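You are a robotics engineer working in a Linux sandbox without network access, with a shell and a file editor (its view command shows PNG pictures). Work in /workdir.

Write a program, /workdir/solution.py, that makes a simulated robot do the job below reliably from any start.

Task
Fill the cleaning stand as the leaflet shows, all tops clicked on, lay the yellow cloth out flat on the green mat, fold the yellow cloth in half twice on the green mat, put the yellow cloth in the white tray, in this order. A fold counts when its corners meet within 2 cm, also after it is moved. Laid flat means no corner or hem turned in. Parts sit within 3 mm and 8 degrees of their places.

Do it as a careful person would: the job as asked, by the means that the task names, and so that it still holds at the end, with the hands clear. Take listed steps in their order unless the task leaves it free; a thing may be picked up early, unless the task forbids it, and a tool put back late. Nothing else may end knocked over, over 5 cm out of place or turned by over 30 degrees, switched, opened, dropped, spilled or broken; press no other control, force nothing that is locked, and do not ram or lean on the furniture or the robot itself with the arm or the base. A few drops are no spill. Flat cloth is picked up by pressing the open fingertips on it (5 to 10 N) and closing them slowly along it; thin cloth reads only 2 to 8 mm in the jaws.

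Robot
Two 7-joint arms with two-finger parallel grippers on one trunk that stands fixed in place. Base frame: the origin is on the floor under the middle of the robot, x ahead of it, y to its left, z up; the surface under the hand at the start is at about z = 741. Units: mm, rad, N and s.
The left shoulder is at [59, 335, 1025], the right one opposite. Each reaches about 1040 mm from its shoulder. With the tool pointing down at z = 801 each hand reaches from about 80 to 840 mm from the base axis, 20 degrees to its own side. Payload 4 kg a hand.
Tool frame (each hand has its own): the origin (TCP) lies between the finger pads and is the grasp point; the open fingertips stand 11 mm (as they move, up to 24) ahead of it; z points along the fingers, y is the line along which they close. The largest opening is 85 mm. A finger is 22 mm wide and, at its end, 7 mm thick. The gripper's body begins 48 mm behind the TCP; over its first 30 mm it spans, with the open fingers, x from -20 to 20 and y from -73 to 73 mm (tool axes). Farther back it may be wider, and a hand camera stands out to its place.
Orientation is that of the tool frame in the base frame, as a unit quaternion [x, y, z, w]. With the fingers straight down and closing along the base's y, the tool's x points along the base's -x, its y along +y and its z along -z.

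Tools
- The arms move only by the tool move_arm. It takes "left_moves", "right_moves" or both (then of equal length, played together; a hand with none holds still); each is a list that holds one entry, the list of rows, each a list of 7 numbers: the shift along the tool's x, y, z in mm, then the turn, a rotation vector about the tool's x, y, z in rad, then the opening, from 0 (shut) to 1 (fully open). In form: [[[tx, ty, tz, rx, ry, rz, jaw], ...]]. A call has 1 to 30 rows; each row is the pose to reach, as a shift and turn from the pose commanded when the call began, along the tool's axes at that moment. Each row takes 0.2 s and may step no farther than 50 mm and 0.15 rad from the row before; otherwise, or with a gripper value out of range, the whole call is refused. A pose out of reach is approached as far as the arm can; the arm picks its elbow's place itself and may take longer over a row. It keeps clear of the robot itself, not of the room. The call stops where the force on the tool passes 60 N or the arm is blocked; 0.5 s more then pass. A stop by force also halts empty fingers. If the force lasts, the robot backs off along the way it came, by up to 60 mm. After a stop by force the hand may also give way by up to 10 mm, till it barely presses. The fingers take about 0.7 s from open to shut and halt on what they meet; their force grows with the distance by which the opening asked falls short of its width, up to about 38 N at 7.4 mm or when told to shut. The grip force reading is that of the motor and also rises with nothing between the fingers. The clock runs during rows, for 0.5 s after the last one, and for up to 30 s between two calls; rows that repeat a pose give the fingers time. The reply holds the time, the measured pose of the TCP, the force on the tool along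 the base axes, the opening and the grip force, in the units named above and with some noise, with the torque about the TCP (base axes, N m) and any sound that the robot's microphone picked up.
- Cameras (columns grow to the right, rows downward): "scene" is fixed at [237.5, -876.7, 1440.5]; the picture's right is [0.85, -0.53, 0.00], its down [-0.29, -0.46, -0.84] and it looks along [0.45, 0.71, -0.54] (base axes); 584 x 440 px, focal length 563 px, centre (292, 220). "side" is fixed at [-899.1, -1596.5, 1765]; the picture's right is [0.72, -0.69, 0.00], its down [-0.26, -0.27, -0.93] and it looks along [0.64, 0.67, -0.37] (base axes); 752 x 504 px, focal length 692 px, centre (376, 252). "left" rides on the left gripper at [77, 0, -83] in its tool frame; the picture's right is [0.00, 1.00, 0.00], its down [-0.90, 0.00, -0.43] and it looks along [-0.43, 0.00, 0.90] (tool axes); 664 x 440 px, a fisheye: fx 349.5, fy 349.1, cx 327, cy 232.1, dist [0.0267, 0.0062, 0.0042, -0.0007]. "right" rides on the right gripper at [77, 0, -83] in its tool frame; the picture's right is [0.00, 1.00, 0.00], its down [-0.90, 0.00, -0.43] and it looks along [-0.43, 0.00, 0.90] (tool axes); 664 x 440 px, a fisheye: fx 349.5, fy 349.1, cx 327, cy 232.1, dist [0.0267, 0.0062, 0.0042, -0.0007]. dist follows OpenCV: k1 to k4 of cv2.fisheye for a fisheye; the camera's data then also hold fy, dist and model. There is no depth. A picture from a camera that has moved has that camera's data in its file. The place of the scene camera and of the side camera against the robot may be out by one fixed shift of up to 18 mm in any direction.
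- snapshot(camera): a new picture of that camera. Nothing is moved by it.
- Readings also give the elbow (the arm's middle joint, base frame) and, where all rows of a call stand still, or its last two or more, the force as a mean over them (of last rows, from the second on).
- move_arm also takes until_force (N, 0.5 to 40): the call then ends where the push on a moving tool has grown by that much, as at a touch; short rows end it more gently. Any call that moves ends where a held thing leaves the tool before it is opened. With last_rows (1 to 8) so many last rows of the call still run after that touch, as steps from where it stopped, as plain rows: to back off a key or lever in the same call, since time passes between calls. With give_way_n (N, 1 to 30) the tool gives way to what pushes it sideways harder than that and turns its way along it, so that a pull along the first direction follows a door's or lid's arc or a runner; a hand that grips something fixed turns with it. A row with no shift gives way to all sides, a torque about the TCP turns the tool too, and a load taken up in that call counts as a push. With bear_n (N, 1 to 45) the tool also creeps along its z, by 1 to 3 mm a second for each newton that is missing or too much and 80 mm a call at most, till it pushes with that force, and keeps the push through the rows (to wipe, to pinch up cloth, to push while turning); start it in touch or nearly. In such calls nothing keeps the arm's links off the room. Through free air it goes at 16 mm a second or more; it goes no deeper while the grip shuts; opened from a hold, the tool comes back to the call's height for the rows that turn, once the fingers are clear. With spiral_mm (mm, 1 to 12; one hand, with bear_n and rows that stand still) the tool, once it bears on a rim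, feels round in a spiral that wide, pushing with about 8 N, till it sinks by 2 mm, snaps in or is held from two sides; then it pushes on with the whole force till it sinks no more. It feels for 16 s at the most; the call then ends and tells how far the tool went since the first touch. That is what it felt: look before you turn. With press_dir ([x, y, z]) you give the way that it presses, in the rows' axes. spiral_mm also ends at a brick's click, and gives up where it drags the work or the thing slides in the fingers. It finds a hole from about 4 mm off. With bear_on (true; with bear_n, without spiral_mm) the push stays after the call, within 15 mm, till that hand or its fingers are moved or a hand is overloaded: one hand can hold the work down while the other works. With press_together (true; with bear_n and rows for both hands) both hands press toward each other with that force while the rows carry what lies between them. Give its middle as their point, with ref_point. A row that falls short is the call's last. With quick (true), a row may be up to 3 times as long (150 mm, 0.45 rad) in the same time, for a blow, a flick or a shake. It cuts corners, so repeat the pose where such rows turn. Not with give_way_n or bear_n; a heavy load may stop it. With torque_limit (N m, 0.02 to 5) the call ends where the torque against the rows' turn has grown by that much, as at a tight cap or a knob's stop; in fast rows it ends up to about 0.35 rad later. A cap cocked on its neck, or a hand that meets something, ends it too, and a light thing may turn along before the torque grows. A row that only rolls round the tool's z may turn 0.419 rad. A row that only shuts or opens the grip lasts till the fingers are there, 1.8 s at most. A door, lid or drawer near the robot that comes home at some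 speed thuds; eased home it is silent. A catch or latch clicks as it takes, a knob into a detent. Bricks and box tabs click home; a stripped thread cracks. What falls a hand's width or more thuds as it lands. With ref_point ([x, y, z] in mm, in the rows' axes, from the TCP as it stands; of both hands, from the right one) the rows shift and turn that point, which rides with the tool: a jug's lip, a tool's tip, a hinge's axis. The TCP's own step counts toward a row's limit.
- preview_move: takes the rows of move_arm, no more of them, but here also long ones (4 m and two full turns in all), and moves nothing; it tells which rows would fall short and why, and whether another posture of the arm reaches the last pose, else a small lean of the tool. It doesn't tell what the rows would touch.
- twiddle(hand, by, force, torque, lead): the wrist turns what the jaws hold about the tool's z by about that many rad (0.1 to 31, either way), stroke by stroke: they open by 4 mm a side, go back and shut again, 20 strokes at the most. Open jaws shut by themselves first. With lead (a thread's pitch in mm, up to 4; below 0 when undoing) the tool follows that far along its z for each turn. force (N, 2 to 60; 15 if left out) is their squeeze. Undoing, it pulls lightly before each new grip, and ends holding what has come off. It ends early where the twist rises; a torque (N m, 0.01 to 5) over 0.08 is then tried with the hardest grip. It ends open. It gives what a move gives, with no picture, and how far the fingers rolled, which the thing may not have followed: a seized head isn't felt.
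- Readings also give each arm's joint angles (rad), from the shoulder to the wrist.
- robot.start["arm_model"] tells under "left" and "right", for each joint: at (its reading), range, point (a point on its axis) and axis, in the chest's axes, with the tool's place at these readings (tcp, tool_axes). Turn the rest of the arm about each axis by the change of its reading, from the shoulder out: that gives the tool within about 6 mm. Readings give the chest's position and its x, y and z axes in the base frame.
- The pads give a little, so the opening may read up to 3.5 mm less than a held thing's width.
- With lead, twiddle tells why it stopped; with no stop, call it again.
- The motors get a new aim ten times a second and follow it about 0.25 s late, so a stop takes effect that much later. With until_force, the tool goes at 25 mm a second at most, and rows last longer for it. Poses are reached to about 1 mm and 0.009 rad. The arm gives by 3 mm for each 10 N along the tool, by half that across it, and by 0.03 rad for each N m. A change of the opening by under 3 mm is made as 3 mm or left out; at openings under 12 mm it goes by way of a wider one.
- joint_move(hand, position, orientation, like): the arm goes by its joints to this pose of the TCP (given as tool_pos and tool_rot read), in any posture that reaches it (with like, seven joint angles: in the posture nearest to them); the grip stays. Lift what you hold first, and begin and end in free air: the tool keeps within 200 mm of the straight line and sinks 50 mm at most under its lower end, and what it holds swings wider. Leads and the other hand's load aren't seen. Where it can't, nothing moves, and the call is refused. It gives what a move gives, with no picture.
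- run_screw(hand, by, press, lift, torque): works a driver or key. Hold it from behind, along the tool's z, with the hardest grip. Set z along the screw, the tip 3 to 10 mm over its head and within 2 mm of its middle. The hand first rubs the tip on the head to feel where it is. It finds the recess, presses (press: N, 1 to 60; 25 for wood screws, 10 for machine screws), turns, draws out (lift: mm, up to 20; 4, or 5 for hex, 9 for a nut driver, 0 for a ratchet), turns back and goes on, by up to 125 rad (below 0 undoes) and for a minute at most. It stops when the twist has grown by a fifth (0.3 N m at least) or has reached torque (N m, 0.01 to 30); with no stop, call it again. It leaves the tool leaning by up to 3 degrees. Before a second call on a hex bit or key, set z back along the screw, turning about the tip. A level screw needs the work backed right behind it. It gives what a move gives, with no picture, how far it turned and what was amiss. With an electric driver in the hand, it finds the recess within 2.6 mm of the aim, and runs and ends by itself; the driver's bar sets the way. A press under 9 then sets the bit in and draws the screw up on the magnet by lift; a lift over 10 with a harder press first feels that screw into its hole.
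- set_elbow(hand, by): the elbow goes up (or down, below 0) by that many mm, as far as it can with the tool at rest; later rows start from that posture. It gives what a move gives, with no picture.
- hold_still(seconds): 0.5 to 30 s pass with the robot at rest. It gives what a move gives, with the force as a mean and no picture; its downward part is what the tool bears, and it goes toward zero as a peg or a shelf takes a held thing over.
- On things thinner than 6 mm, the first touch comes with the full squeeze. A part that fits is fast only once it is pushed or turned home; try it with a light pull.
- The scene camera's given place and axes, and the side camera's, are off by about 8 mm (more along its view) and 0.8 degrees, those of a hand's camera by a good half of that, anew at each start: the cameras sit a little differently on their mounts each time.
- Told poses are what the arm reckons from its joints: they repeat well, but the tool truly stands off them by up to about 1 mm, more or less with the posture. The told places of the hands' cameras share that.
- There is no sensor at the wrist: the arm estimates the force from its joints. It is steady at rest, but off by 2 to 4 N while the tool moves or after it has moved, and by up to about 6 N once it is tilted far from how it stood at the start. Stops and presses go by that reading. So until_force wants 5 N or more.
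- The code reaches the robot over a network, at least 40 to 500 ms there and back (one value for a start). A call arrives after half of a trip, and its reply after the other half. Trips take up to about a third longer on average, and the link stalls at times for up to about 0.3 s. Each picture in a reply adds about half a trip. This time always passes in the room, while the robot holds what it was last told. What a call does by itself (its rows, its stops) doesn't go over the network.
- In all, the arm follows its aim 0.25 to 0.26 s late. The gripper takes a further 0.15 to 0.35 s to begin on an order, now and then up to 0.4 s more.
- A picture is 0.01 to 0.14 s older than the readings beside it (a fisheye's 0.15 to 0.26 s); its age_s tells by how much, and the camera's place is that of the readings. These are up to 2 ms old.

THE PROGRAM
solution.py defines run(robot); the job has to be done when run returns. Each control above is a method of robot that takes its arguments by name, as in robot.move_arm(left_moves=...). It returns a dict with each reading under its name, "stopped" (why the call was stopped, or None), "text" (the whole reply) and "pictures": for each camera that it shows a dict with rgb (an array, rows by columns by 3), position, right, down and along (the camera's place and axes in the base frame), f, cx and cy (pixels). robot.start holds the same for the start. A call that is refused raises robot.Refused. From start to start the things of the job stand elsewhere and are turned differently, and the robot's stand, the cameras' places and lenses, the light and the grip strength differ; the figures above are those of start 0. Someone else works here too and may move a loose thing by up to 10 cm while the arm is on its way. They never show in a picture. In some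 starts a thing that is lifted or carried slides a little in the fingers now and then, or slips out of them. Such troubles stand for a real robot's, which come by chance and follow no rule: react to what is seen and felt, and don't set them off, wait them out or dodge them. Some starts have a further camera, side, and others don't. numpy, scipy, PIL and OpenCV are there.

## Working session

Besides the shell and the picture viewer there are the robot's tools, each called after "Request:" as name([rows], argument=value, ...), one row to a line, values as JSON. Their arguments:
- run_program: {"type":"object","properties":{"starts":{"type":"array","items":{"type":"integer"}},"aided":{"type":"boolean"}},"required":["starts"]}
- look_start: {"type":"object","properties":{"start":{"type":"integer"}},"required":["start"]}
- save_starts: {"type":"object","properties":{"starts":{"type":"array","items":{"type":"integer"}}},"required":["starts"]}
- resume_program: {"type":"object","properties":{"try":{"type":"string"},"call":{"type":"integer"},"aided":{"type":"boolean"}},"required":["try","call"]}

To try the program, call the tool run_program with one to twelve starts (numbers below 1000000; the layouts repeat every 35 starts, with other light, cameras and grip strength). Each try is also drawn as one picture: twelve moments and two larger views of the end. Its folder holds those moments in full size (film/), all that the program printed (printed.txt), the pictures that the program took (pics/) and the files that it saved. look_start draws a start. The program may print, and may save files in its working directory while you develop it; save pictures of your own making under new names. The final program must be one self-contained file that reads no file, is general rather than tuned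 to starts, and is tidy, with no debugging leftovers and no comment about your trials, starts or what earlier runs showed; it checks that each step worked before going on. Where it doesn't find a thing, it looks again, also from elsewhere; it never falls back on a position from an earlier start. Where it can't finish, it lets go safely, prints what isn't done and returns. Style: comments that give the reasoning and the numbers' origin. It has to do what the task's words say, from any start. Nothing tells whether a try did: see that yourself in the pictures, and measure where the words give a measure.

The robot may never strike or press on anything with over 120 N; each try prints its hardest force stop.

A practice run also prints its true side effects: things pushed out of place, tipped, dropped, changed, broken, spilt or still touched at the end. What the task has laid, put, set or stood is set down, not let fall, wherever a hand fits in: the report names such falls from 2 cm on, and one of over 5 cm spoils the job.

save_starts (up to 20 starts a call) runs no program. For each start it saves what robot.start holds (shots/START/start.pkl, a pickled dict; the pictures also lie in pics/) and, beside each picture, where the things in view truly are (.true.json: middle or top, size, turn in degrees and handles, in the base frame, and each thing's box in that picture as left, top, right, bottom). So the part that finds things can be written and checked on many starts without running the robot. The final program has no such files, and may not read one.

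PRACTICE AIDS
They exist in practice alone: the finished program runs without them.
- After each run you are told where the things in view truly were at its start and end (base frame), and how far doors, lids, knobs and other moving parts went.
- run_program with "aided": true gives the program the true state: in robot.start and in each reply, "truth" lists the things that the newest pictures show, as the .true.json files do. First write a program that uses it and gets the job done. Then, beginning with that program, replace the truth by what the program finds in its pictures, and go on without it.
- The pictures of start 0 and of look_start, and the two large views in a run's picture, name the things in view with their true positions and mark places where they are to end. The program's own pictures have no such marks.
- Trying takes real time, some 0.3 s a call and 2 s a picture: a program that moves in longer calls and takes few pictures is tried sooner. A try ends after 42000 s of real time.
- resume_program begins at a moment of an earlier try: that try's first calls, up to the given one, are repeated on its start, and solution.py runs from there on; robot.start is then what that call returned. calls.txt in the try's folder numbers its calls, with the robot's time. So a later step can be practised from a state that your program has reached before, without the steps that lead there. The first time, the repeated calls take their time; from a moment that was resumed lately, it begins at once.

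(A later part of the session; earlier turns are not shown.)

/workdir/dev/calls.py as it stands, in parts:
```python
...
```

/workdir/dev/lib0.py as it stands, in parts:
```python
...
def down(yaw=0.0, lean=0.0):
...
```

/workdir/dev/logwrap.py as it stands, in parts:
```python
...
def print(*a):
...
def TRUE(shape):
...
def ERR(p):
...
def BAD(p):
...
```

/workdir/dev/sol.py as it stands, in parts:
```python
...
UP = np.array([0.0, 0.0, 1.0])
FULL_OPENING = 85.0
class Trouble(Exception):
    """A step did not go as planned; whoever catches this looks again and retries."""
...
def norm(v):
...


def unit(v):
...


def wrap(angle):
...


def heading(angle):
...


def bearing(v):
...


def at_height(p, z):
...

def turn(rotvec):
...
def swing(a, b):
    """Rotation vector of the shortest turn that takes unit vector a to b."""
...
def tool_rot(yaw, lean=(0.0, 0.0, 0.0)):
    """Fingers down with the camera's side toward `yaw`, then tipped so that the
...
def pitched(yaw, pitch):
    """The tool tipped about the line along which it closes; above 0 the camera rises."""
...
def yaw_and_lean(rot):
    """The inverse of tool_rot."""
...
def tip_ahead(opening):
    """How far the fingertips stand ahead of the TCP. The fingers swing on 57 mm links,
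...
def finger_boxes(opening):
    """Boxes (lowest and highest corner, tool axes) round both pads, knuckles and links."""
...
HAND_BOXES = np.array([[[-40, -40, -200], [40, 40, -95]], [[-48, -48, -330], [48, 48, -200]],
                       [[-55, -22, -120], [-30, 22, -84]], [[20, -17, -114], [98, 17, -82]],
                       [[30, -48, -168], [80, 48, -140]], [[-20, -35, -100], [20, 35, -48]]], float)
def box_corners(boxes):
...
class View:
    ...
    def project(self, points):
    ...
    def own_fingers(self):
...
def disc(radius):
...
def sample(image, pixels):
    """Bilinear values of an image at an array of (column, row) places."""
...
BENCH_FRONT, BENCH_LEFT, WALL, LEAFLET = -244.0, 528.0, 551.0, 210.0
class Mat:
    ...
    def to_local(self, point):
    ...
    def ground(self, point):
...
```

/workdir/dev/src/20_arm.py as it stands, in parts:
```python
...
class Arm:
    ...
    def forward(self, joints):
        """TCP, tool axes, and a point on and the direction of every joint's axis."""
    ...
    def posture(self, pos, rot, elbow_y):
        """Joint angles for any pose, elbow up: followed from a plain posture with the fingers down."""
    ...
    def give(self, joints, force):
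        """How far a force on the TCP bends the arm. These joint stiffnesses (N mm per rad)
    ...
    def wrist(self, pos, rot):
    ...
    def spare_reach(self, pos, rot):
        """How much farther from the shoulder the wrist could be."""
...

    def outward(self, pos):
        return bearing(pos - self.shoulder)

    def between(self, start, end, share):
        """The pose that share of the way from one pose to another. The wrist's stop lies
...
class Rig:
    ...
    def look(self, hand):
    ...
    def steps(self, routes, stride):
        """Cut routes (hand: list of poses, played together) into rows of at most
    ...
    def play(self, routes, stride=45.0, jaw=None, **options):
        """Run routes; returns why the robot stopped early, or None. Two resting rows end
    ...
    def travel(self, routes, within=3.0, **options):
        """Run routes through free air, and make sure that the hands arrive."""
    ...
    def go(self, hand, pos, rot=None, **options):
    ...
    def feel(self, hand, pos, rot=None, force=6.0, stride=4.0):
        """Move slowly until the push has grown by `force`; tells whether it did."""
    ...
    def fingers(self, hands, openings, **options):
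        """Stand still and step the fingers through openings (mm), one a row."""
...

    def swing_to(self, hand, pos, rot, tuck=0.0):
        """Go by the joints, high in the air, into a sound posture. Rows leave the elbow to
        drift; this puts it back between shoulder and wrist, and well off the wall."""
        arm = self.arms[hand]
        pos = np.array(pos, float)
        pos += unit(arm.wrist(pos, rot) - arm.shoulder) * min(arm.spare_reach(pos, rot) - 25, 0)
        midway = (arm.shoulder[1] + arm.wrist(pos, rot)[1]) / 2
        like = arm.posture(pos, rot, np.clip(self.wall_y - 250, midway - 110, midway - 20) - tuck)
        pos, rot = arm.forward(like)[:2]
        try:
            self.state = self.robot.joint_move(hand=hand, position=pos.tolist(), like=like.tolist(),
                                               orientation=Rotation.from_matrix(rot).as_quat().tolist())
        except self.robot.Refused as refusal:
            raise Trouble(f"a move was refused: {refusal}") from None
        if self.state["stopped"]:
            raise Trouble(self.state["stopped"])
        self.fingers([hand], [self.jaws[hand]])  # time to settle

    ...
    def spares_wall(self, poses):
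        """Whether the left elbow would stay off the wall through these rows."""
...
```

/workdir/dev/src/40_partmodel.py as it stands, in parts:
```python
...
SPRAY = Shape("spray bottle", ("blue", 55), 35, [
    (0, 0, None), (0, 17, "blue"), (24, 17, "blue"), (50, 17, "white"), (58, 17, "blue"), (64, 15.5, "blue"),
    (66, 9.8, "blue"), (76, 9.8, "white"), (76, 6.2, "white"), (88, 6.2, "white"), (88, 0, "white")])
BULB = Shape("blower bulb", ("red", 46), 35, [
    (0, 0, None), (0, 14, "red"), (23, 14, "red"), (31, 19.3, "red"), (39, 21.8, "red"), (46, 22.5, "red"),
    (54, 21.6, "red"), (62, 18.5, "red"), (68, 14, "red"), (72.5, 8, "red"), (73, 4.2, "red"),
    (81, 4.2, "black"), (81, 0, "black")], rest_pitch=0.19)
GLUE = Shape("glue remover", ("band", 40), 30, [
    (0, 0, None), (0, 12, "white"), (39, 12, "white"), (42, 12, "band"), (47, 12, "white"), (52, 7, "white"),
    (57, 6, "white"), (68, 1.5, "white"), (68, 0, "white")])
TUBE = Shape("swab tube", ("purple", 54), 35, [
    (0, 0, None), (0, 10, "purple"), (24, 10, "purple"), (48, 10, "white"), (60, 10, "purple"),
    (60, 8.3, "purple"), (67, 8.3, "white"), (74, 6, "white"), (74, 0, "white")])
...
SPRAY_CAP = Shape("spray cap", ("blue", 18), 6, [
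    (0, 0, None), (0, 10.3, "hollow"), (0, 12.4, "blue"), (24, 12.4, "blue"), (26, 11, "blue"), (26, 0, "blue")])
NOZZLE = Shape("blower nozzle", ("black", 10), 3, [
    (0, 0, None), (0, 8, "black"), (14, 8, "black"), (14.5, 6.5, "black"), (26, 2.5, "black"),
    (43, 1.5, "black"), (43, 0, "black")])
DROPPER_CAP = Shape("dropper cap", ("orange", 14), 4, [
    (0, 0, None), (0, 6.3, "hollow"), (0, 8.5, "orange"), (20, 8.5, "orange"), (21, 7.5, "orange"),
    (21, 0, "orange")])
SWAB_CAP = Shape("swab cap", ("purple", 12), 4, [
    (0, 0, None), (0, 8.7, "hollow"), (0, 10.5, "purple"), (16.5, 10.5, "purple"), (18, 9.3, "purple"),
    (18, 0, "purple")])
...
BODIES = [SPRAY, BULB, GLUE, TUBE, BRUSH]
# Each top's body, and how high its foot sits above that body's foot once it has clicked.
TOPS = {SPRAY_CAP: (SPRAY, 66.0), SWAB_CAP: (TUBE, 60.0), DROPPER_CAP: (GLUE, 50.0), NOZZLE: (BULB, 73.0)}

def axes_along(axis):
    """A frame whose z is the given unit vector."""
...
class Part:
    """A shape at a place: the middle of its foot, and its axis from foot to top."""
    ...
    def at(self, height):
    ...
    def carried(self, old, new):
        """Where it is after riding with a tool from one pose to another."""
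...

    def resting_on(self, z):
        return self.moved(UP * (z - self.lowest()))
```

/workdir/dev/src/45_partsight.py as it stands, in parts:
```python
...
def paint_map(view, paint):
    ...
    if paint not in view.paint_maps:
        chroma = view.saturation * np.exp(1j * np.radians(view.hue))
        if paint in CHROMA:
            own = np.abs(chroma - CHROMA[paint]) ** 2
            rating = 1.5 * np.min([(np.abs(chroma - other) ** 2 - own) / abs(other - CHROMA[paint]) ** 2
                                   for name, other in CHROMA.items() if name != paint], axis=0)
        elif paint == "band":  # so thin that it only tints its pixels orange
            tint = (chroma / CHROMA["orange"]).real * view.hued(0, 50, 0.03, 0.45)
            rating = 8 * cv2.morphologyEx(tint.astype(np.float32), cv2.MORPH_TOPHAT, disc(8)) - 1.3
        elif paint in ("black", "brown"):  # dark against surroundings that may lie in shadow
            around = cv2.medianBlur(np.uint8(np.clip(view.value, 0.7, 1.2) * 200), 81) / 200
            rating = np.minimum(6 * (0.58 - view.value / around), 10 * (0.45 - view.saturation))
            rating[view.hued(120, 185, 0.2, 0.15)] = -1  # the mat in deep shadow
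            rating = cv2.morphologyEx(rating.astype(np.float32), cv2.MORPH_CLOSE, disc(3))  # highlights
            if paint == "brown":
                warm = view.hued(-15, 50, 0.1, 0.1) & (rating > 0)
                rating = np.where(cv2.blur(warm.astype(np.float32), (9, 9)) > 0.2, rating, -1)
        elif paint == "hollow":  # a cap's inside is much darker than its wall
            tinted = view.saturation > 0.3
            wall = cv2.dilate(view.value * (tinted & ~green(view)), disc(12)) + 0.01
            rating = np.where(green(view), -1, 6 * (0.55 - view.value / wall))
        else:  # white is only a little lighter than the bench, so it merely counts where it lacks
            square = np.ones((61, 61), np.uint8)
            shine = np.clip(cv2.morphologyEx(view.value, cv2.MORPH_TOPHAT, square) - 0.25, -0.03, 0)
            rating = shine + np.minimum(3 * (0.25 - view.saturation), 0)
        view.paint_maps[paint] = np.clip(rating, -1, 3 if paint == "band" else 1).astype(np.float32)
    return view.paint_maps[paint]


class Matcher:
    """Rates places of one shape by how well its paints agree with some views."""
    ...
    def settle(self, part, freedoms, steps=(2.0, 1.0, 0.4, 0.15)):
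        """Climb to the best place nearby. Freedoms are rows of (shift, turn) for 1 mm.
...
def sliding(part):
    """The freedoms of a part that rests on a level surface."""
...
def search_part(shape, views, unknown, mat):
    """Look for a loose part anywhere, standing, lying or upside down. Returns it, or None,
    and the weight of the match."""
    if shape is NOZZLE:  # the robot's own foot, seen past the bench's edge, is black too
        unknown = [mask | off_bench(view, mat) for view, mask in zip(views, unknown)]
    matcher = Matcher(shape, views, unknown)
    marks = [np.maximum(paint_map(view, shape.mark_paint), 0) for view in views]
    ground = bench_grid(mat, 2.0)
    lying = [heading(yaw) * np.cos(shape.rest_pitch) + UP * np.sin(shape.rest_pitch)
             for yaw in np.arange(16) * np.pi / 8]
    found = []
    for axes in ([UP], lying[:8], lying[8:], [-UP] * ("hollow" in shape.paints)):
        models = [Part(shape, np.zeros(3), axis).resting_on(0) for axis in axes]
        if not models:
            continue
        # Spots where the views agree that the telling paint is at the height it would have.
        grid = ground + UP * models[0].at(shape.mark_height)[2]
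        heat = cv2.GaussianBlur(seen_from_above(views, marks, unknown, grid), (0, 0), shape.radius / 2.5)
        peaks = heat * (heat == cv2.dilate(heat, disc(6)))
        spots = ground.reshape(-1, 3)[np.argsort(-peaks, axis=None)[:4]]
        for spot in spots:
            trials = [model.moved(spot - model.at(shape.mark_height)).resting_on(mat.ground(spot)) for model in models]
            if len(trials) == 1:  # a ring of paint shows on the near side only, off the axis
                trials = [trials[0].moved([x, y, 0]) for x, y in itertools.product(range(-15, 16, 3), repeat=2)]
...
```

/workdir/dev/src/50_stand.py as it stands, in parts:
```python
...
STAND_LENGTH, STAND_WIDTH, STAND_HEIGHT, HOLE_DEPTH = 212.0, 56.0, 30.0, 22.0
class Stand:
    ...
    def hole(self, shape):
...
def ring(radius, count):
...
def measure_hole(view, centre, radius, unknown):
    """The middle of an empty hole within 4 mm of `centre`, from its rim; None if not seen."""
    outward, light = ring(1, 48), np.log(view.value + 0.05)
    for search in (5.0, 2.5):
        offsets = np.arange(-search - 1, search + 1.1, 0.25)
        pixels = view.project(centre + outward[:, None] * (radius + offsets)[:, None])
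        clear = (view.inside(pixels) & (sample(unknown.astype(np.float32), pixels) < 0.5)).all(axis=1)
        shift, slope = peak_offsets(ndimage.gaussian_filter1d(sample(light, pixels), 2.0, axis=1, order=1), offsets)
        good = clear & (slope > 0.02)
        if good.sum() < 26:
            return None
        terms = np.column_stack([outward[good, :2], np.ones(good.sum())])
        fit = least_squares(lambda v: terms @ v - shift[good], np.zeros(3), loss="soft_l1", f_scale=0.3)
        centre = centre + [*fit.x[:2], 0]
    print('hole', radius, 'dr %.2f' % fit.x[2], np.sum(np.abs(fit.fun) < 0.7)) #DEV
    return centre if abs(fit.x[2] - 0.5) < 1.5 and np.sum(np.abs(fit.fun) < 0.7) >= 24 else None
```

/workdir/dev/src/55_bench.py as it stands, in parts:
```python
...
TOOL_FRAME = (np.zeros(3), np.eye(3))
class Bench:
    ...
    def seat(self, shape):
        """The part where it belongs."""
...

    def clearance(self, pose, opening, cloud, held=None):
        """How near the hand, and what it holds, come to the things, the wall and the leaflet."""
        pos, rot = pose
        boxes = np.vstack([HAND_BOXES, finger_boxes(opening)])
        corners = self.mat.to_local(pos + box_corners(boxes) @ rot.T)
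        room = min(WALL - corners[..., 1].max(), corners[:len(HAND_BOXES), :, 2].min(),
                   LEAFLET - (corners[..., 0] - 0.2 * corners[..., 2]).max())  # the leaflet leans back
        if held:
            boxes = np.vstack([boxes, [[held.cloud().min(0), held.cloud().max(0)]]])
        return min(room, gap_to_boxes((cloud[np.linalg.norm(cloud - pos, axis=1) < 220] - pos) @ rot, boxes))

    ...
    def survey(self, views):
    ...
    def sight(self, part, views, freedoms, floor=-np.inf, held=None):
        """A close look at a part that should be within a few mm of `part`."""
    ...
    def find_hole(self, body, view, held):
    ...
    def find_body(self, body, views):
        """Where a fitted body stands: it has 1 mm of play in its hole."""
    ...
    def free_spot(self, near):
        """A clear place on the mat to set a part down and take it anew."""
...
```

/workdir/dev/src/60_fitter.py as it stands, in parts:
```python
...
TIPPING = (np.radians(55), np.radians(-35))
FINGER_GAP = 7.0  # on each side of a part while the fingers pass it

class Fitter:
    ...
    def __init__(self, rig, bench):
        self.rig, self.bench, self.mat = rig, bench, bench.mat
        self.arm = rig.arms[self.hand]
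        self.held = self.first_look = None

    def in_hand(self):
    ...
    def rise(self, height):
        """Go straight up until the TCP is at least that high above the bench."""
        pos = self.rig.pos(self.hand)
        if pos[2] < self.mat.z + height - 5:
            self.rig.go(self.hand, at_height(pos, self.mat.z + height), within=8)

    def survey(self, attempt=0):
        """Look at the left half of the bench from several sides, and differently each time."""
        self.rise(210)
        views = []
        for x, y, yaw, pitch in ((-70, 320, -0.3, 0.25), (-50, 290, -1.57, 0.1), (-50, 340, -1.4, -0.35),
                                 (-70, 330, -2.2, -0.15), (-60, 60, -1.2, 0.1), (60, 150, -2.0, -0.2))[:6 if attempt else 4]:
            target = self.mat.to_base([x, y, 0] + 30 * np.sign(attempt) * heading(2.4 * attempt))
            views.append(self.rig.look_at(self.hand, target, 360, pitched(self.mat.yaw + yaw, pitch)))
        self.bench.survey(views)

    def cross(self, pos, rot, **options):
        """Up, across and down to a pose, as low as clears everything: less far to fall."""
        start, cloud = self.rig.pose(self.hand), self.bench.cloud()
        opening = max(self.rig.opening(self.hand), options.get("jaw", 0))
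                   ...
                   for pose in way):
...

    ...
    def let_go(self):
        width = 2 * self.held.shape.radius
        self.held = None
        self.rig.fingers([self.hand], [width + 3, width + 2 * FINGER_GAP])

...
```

View /workdir/view/a.png

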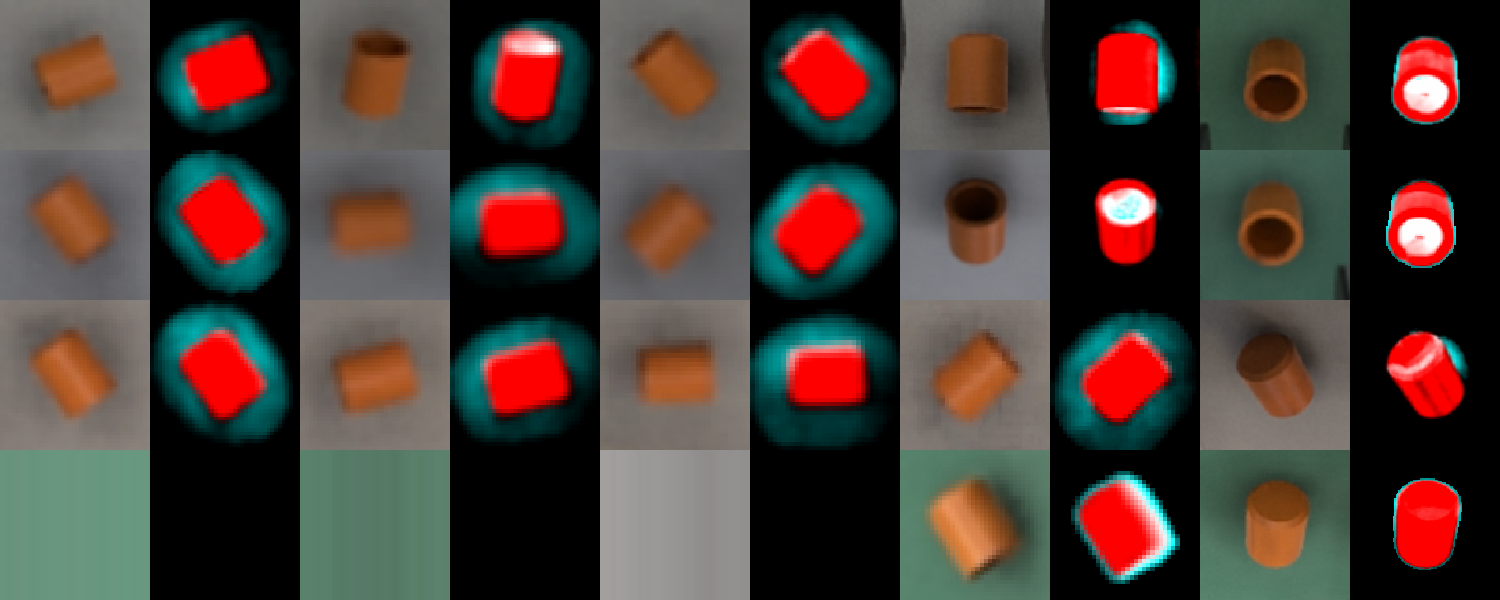

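```bash
cd /workdir
python3 - <<'E'
s=open('dev/src/40_partmodel.py').read()
s=s.replace('''# Each top's body, and how high its foot sits above that body's foot once it has clicked.
TOPS = {SPRAY_CAP: (SPRAY, 66.0), SWAB_CAP: (TUBE, 60.0), DROPPER_CAP: (GLUE, 50.0), NOZZLE: (BULB, 73.0)}''',
'''# For each top: its body, the height of its foot on that body once it has clicked, and the
# length of the tight stretch before the click (both by touch).
TOPS = {SPRAY_CAP: (SPRAY, 66.0, 1.3), SWAB_CAP: (TUBE, 60.0, 1.3), DROPPER_CAP: (GLUE, 52.0, 1.5),
        NOZZLE: (BULB, 73.0, 6.5)}
CAPS = (SPRAY_CAP, SWAB_CAP, DROPPER_CAP)''')
s=s.replace('(0, 10.3, "hollow"), ','').replace('(0, 6.3, "hollow"), ','').replace('(0, 8.7, "hollow"), ','')
s=s.replace('''    def resting_on(''','''    def reversed(self):
        return Part(self.shape, self.at(self.shape.height), -self.axis)

    def resting_on(''')
open('dev/src/40_partmodel.py','w').write(s)

s=open('dev/src/45_partsight.py').read()
a=s.index('        elif paint == "hollow"'); b=s.index('        else:  # white')
s=s[:a]+s[b:]
s=s.replace('rating = 8 * cv2.morph','rating = 11 * cv2.morph').replace('disc(8)) - 1.3','disc(8)) - 1.4')
s=s.replace('''    for axes in ([UP], lying[:8], lying[8:], [-UP] * ("hollow" in shape.paints)):''','''    for axes in ([UP], lying[:8], lying[8:]):''').replace('''        if not models:
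            continue
''','').replace('''standing, lying or upside down. Returns it, or None,
    and the weight of the match."""''','''standing or lying. Returns it, or None, and the weight
    of the match. Which end of a cap is open takes a closer look."""''')
s+='''
def right_way_round(part, view):
    """The part, reversed if it is a cap and the view shows its mouth at the other end."""
    facing = unit(view.pos - part.middle) @ part.axis
    if part.shape not in CAPS or abs(facing) < 0.3:
        return part
    end, frame = part.at(part.shape.height * (facing > 0)), axes_along(part.axis)
    middle, rim = (sample(view.value, view.project(end + ring(radius, 24) @ frame.T))
                   for radius in (2.5, part.shape.radius - 1))
    print('mouth', np.median(middle) / np.percentile(rim, 60), facing, ERR(part), BAD(part)) #DEV
    is_open = np.median(middle) < 0.7 * np.percentile(rim, 60)
    return part.reversed() if is_open == (facing > 0) else part

'''
open('dev/src/45_partsight.py','w').write(s)

s=open('dev/src/50_stand.py').read()
s=s.replace('abs(fit.x[2] - 0.5) < 1.5','abs(fit.x[2] + 0.3) < 1.0')
s=''.join(l for l in s.splitlines(True) if "print('hole'" not in l)
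open('dev/src/50_stand.py','w').write(s)

s=open('dev/src/20_arm.py').read()
s=s.replace('''    def outward(self''','''    def within_reach(self, pos, rot):
        """The position, drawn in toward the shoulder at the same height if it is too far."""
        pos = np.array(pos, float)
        for _ in range(4):
            pos += heading(self.outward(self.wrist(pos, rot))) * min(self.spare_reach(pos, rot) - 20, 0)
        return pos

    def outward(self''')
a=s.index('    def swing_to('); b=s.index('        try:\n            self.state = self.robot.joint_move')
s=s[:a]+'''    def sound_posture(self, hand, pos, rot):
        """Joint angles with the elbow between shoulder and wrist, and well off the wall."""
        arm = self.arms[hand]
        midway = (arm.shoulder[1] + arm.wrist(pos, rot)[1]) / 2
        return arm.posture(pos, rot, np.clip(self.wall_y - 250, midway - 130, midway - 20))

    def can_work_at(self, hand, pos, rot):
        """Whether a pose is in reach, off the joints' stops, and with the wrist not so
        straight that small moves would swing the arm about."""
        arm = self.arms[hand]
        if arm.spare_reach(pos, rot) < 10 or abs(wrap(yaw_and_lean(rot)[0] - arm.outward(pos))) > 2.6:
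            return False
        joints = self.sound_posture(hand, pos, rot)
        inside = (joints > arm.limits[:, 0] + 0.2) & (joints < arm.limits[:, 1] - [0.2, 0.2, 0.2, 0.15, 0.5, 0.08, 0.2])
        return inside.all() and joints[5] > 0.35 and norm(arm.forward(joints)[0] - pos) < 2

    def swing_to(self, hand, pos, rot):
        """Go by the joints, high in the air, into a sound posture; rows let the elbow drift."""
        like = self.sound_posture(hand, self.arms[hand].within_reach(pos, rot), rot)
        pos, rot = self.arms[hand].forward(like)[:2]
'''+s[b:]
open('dev/src/20_arm.py','w').write(s)

s=open('dev/src/60_fitter.py').read()
s=s.replace('FINGER_GAP = 7.0  # on each side of a part while the fingers pass it','FINGER_GAPS = (7.0, 3.5)  # on each side of a part while the fingers pass it: usual, and in a tight spot\nHIGH = 210.0  # a height of the TCP from which the arm can swing freely over the filled stand')
s=s.replace('self.held = self.first_look = None','self.held = None')
s=s.replace('''        pos = self.rig.pos(self.hand)
        if pos[2] < self.mat.z + height - 5:
            self.rig.go(self.hand, at_height(pos, self.mat.z + height), within=8)
''','''        pos, rot = self.rig.pose(self.hand)
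        heights = [z for z in (self.mat.z + min(height, 160), self.mat.z + height) if z > pos[2] + 5]
        if heights:
            self.rig.travel({self.hand: [(self.arm.within_reach(at_height(pos, z), rot) if z > self.mat.z + 160
                                          else at_height(pos, z), rot) for z in heights]}, within=8)
''').replace('self.rise(210)','self.rise(HIGH)')
a=s.index('    def cross(')
s=s[:a]+'''    def swing_over(self, pos, rot):
        self.rise(HIGH)
        off_wall = self.mat.rot[:, 1] * min(WALL - 130 - self.mat.to_local(pos)[1], 0)
        self.rig.swing_to(self.hand, at_height(pos + off_wall, self.mat.z + HIGH), rot)

    def way_across(self, pos, rot):
        """Up, across and down to a pose, as low as clears everything: less far to fall."""
        start, cloud, opening = self.rig.pose(self.hand), self.bench.cloud(), self.rig.opening(self.hand)
        shares = np.linspace(0, 1, 12 + int(norm(pos - start[0]) / 20))
        for z in max(start[0][2], pos[2]) + np.arange(0, 170, 10):
            ends = (at_height(start[0], z), start[1]), (at_height(pos, z), rot)
            # No height helps against the wall, so the need is no more than the wall leaves.
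            if all(self.bench.clearance(pose, opening, cloud, self.held)
                   >= min(10, self.bench.clearance(pose, opening, cloud[:0]))
                   and not (self.held and self.held.carried(TOOL_FRAME, pose).lowest() < self.mat.z + 10)
                   for pose in (self.arm.between(*ends, share) for share in shares)):
                break
        way = [self.arm.between(*ends, share) for share in np.linspace(0, 1, 6)[1:-1]]
        way = [(p + self.mat.rot[:, 1] * min(self.bench.wall_gap((p, r), opening) - 25, 0), r) for p, r in way]
        # The arm cuts corners unless it pauses at them.
        return [ends[0], ends[0], *way, ends[1], ends[1], (pos, rot)]

    def cross(self, pos, rot):
        route = {self.hand: self.way_across(pos, rot)}
        if not self.rig.spares_wall(self.rig.steps(route, 45.0)[self.hand], margin=25):
            self.swing_over(pos, rot)
            route = {self.hand: self.way_across(pos, rot)}
        self.rig.travel(route)

    def grip_pose(self, part, yaw, pitch, roll):
        shape = part.shape
        rot = turn(part.axis * roll) @ pitched(yaw, pitch)
        tipping = pitch in TIPPING
        if tipping:  # less deep, so that the pads' corners clear the bench after the turn too
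            reach = shape.grip + 3
            tips = part.at(reach if rot[:, 2] @ part.axis < 0 else shape.height - reach)
        else:
            tips = part.at(shape.grip) if part.upright else part.at(shape.grip + 6) + 8 * rot[:, 2]
        lowest = tips[2] - 11 * abs(rot[2, 0]) - (shape.radius + 14) * abs(rot[2, 1])
        way_out = rot[:, 0] / rot[2, 0] if tipping else UP
        tips = tips + way_out * max(self.mat.ground(tips) + 1.5 - lowest, 0)
        return tips - tip_ahead(2 * shape.radius) * rot[:, 2], rot

    def plan_grip(self, part):
        """The handiest grip that has room, as position, rotation and opening; None if there
        is none. One that lets a lying part be stood up is best."""
        if part.lying:
            to_foot = bearing(-part.axis)
            ways = [(to_foot + side * np.pi + skew, pitch, roll,
                     (0 if pitch in TIPPING else 3 + 3 * abs(pitch)) + 12 * abs(skew) + 20 * abs(roll))
                    for side in (0, 1) for pitch in (TIPPING[side], 0, -0.25, -0.45, 0.3)
                    for skew in (0, -0.3, 0.3) for roll in (0, -0.12, 0.12, -0.22, 0.22)]
        else:
            ways = [(self.mat.yaw - np.pi / 2 + off, pitch, 0, 1.5 * abs(off) + 10 * abs(pitch) * part.upright)
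                    for off in np.arange(-0.8, 2.9, 0.2)
                    for pitch in ((0, -0.15, -0.3, -0.42, 0.2) if part.upright else TIPPING)]
        cloud, best = self.bench.cloud(part.shape), (-np.inf, None)
        for yaw, pitch, roll, cost in sorted(ways, key=lambda way: way[3]):
            pos, rot = self.grip_pose(part, yaw, pitch, roll)
            for gap in FINGER_GAPS:
                # Room is worth a unit of cost for each mm, up to 12 mm outside the fingers.
                if 12 + gap - cost <= best[0]:
                    continue
                opening = 2 * (part.shape.radius + gap)
                room = min(self.bench.clearance((pos + UP * height, rot), opening, cloud) for height in (0, 20, 45))
                worth = min(room, 12, 3 * room - 8) + gap - cost
                if room > 0 and worth > best[0] and all(self.rig.can_work_at(self.hand, pos + UP * height, rot)
                                                        for height in (0, 100)):
                    best = (worth, (pos, rot, opening))
                    note = (yaw, pitch, roll, room, gap) #DEV
        if best[1]: print('grip plan', np.array(note)) #DEV
        return best[1]

    def close_look(self, shape, pos, rot):
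        """Look at a loose part from just above: it may have been moved meanwhile."""
        part, cloud = self.bench.loose[shape], self.bench.cloud()
        pos = at_height(pos, part.cloud()[:, 2].max() + 50)
        while pos[2] < self.mat.z + HIGH and self.bench.clearance((pos, rot), self.rig.opening(self.hand), cloud) < 0:
            pos[2] += 15
        self.cross(pos, rot)
        view = self.rig.look(self.hand)
        seen = self.bench.sight(part, [view], sliding(part))
        if not seen:
            raise Trouble(f"the {shape.name} is no longer where it was")
        self.bench.loose[shape] = right_way_round(seen, view)
        return self.bench.loose[shape]

    def approach(self, shape):
        """Bring the hand over a loose part; returns the pose in which to grip it."""
        for _ in range(3):
            part = self.bench.loose[shape]
            if not (grip := self.plan_grip(part)):
                break
            pos, rot, self.rig.jaws[self.hand] = grip
            self.swing_over(pos, rot)
            if shape in CAPS and part.lying and rot[2, 0] < -0.5:  # the camera would see neither end
                yaw = yaw_and_lean(rot)[0]
                self.close_look(shape, pos + 25 * heading(yaw), tool_rot(yaw))
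            seen = self.close_look(shape, pos, rot)
            if seen.axis @ part.axis > 0.98:
                return pos + seen.at(shape.grip + 6) - part.at(shape.grip + 6), rot
        raise Trouble(f"there is no way to grip the {shape.name}")

    def pick(self, shape):
        rig, hand, width = self.rig, self.hand, 2 * shape.radius
        pos, rot = self.approach(shape)
        rig.go(hand, at_height(pos, rig.pos(hand)[2] - 15), rot)
        if rig.feel(hand, pos, rot, force=8, stride=5):
            print('touched at', rig.pos(hand) - pos, rig.force(hand)) #DEV
            if rig.pos(hand)[2] > pos[2] + 3:
                raise Trouble(f"the hand met something on its way to the {shape.name}")
            rig.go(hand, rig.pos(hand) + UP, rot)
        rig.fingers([hand], [width + 4, width + 1, 0, 0])
        print('closed', rig.opening(hand)) #DEV
        if abs(rig.opening(hand) - (width - 1)) > 3.5:
            raise Trouble(f"the fingers did not close on the {shape.name}")
        # Closing centres the part between the pads and lines it up with them.
        local = self.bench.loose.pop(shape).carried(rig.pose(hand), TOOL_FRAME)
        self.held = Part(shape, local.foot * [1, 0, 1], unit(local.axis * [1, 0, 1]))

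    def slide_in_hand(self, view):
        """How far the held part appears to have slid along the pads. From the camera's
        slant, sinking looks the same, so this only tells whether the grip is as planned."""
        shape, part, (x, y, _) = self.held.shape, self.in_hand(), view.tool_rot.T
        freedoms = [np.r_[x, 0, 0, 0]] + [np.r_[0, 0, 0, y * 2 / shape.height]] * (shape not in CAPS)
        seen, _, share = Matcher(shape, [view], [view.own_fingers() & (shape is NOZZLE)]).settle(part, freedoms)
        print('in hand', shape.name, '%.1f foot %.1f' % ((seen.middle - part.middle) @ x, (seen.foot - part.foot) @ x), '%.1f deg share %.2f' % (np.degrees(swing(part.axis, seen.axis) @ y), share), ERR(part)) #DEV
        return (seen.foot - part.foot) @ x if share > 0.4 else np.inf

    def check_hold(self):
        if self.rig.opening(self.hand) < 3:
            name, self.held = self.held.shape.name, None
            raise Trouble(f"the {name} slipped out of the fingers")

    def upright_pitch(self):
        """The tool's pitch at which the held part stands upright."""
        return np.arctan2(self.held.axis[0], -self.held.axis[2])

    def let_go(self):
        self.held = None
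        opening = self.rig.opening(self.hand)
        self.rig.fingers([self.hand], [opening + 4, opening + 14])

    def set_down(self):
        """Put the held part on the mat: upright if this grip allows it, else lying so that
        the next grip will."""
        rig, hand, shape = self.rig, self.hand, self.held.shape
        spot = self.bench.free_spot(rig.pos(hand))
        pitch = self.upright_pitch()
        if not TIPPING[1] - 0.15 < pitch < TIPPING[0] + 0.15:
            pitch -= np.sign(pitch) * (np.pi / 2 - shape.rest_pitch)
        # The hand leans across the arm, where it needs no extra reach.
        rot = pitched(self.arm.outward(spot) - np.pi / 2, np.clip(pitch, TIPPING[1] - 0.15, TIPPING[0] + 0.1))
        part = self.held.carried(TOOL_FRAME, (np.zeros(3), rot))
        pos = spot - at_height(part.middle, part.lowest())
        self.cross(pos + 12 * UP, rot)
        self.check_hold()
        rig.feel(hand, pos - 10 * UP, rot, stride=2)
        print('set down at', rig.pos(hand) - pos) #DEV
        part = self.in_hand()
        self.bench.loose[shape] = (Part(shape, part.foot) if part.upright else part).resting_on(self.mat.z)
        self.let_go()
        self.rise(HIGH)

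    def look_into_stand(self, body):
        """Views of a body's place from both sides, past its neighbours."""
        stand, views = self.bench.stand, []
        along = heading(stand.yaw)
        self.rig.jaws[self.hand] = FULL_OPENING
        self.swing_over(stand.hole(body), tool_rot(stand.yaw))
        for side in (-1, 1):
            # Tilting the hand toward the stand as well would cost reach on the far side.
            place = at_height(stand.hole(body) + 55 * side * np.cross(UP, along) + 10 * along, self.mat.z + 165)
            self.rig.go(self.hand, self.arm.within_reach(place, tool_rot(stand.yaw)), within=20)
            views.append(self.rig.look(self.hand))
        return views

    def push_home(self, home, rot, forces):
        """Press toward `home` harder and harder until there is a click. The arm is a spring,
        so aiming past that pose sets the force; each stroke ends by easing off again."""
        rig, hand = self.rig, self.hand
        for force in forces:
            deep = home - self.arm.give(rig.joints(hand), force * UP)
            stopped = rig.play({hand: [(deep, rot)] * 3 + [(home + 0.5 * UP, rot)]}, stride=2.0)
            print('press', force, rig.pos(hand) - home, rig.force(hand), rig.state.get('heard'), (stopped or '')[:70]) #DEV
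            if any(word in str(rig.state.get("heard")) for word in ("snap", "click")):
                return True
            if stopped:
                break
        return False

    def push_from_above(self, shape, foot):
        """For a top too tight for the pads' friction: the fingertips press on a cap's lid,
        or on the nozzle's cone where that is 11 mm thick."""
        opening, height = (11, 17) if shape is NOZZLE else (0, shape.height)
        rot, home = tool_rot(self.bench.stand.yaw), foot + UP * (height + tip_ahead(opening))
        self.rig.go(self.hand, home + 16 * UP, rot, within=1)
        self.rig.fingers([self.hand], [opening])
        self.rig.feel(self.hand, home - 3 * UP, rot, stride=3)
        clicked = self.push_home(home, rot, (40, 53))
        self.let_go()
        return clicked

    def fit(self, place):
        """Put the held part into its hole, or onto its body, which stands at `place`."""
        rig, hand, bench, shape = self.rig, self.hand, self.bench, self.held.shape
        body, height, tight = TOPS.get(shape, (shape, shape.height - HOLE_DEPTH, 0.0))
        entry = UP * (body.height - height)
        # The fingers close across the stand, and the camera looks from its narrow end.
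        rot = pitched(bench.stand.yaw, self.upright_pitch())
        to_tcp = -rot @ self.held.foot
        beside = -45 * np.cross(UP, heading(bench.stand.yaw))
        self.cross(bench.seat(shape).foot + entry + 15 * UP + to_tcp + beside, rot)
        self.check_hold()
        view = rig.look(hand)
        if abs(self.slide_in_hand(view)) > 3:
            raise Trouble(f"the {shape.name} has slid in the fingers")
        if shape in TOPS:
            seen = bench.sight(bench.seat(body), [view], np.eye(6)[:2], bench.stand.top[2], self.in_hand())
            if not seen or norm((seen.foot - place)[:2]) > 6:
                raise Trouble(f"the {body.name} is no longer where it was")
        else:
            place = bench.find_hole(body, view, self.in_hand())
        home = at_height(place, bench.seat(shape).foot[2]) + to_tcp
        rig.travel({hand: [(home + entry + 15 * UP, rot)] * 2 + [(home + entry + 7 * UP, rot)]}, within=0.6)
        rig.look(hand); print('above', ERR(self.in_hand()), TRUE(shape), TRUE(body), place) #DEV
        rig.feel(hand, home - 6 * UP, rot, stride=3)
        print('touch', rig.pos(hand) - home, rig.state.get('heard')) #DEV
        self.check_hold()
        if rig.pos(hand)[2] > home[2] + tight + 3.5:
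            raise Trouble(f"the {shape.name} caught on its way in")
        clicked = shape not in TOPS or self.push_home(home, rot, (27, 38))
        self.let_go()
        bench.fitted.append(shape)
        if not clicked and not self.push_from_above(shape, home - to_tcp):
            self.unclicked.add(shape)
        self.rise(HIGH)
        rig.look(hand); print('placed', TRUE(shape), TRUE(body)) #DEV

    def put_in_place(self, shape):
        """One go at a part: fit it if it stands, else bring it a step nearer to standing."""
        bench = self.bench
        if shape not in bench.loose:
            raise Trouble(f"the {shape.name} is not in view")
        part, place = bench.loose[shape], None
        if not self.plan_grip(part):  # hemmed in, so its nearest neighbour has to make way
            others = [other for other in bench.loose.values() if other is not part and self.plan_grip(other)]
            self.pick(min(others, key=lambda other: norm(other.middle - part.middle), default=part).shape)
            self.set_down()
            return
        if shape in TOPS and part.upright:
            place = bench.find_body(TOPS[shape][0], self.look_into_stand(TOPS[shape][0]))
        self.pick(shape)
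        if abs(self.upright_pitch()) < 0.5:
            self.fit(place)
        else:
            self.set_down()

    def recover(self, attempt):
        """Put down whatever is held, get clear, and look at everything again."""
        if self.held and self.rig.opening(self.hand) > 3:
            self.rise(min(self.rig.pos(self.hand)[2] - self.mat.z + 40, HIGH))
            self.set_down()
        self.held = None
        if self.rig.jaws[self.hand] == 0:
            self.let_go()
        self.survey(attempt)

    def fill(self):
        self.unclicked = set()
        self.survey()
        for shape in BODIES + list(TOPS):
            for attempt in range(6):
                try:
                    print('=====', shape.name, attempt, self.rig.state['time_s']) #DEV
                    self.put_in_place(shape)
                except Trouble as trouble:
                    print('TROUBLE', trouble) #DEV
                    self.recover(attempt + 1)
                if shape in self.bench.fitted:
                    break

'''
open('dev/src/60_fitter.py','w').write(s)
s=open('dev/src/55_bench.py').read()
s=s.replace('''    def clearance(self''','''    def hand_corners(self, pose, opening):
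        boxes = np.vstack([HAND_BOXES, finger_boxes(opening)])
        return self.mat.to_local(pose[0] + box_corners(boxes) @ pose[1].T)

    def wall_gap(self, pose, opening):
        return WALL - self.hand_corners(pose, opening)[..., 1].max()

    def clearance(self''').replace('''        corners = self.mat.to_local(pos + box_corners(boxes) @ rot.T)
''','''        corners = self.hand_corners(pose, opening)
''')
open('dev/src/55_bench.py','w').write(s)
E
dev/build.sh dev/e3.py; cat > dev/tr.sh <<'E'
#!/bin/bash
# tr.sh RUN [pattern] [width]
for d in /workdir/runs/$(printf %03d $1)_start*; do echo "## ${d##*_start}"; grep "${2:-TROUBLE\|SURVEY\|Error}" $d/debug.txt | grep -v "SURVEY \[\] \[\]\|SURVEY \[('dropper cap', 'ERR [^']*90/90')\] \[\]" | cut -c1-${3:-150} | awk '{k=$0; sub(/^[^ ]* /,"",k); k=substr(k,1,34); if(c[k]++<2) print}'; done
E
chmod +x dev/tr.sh
```

```text
(no output)
```

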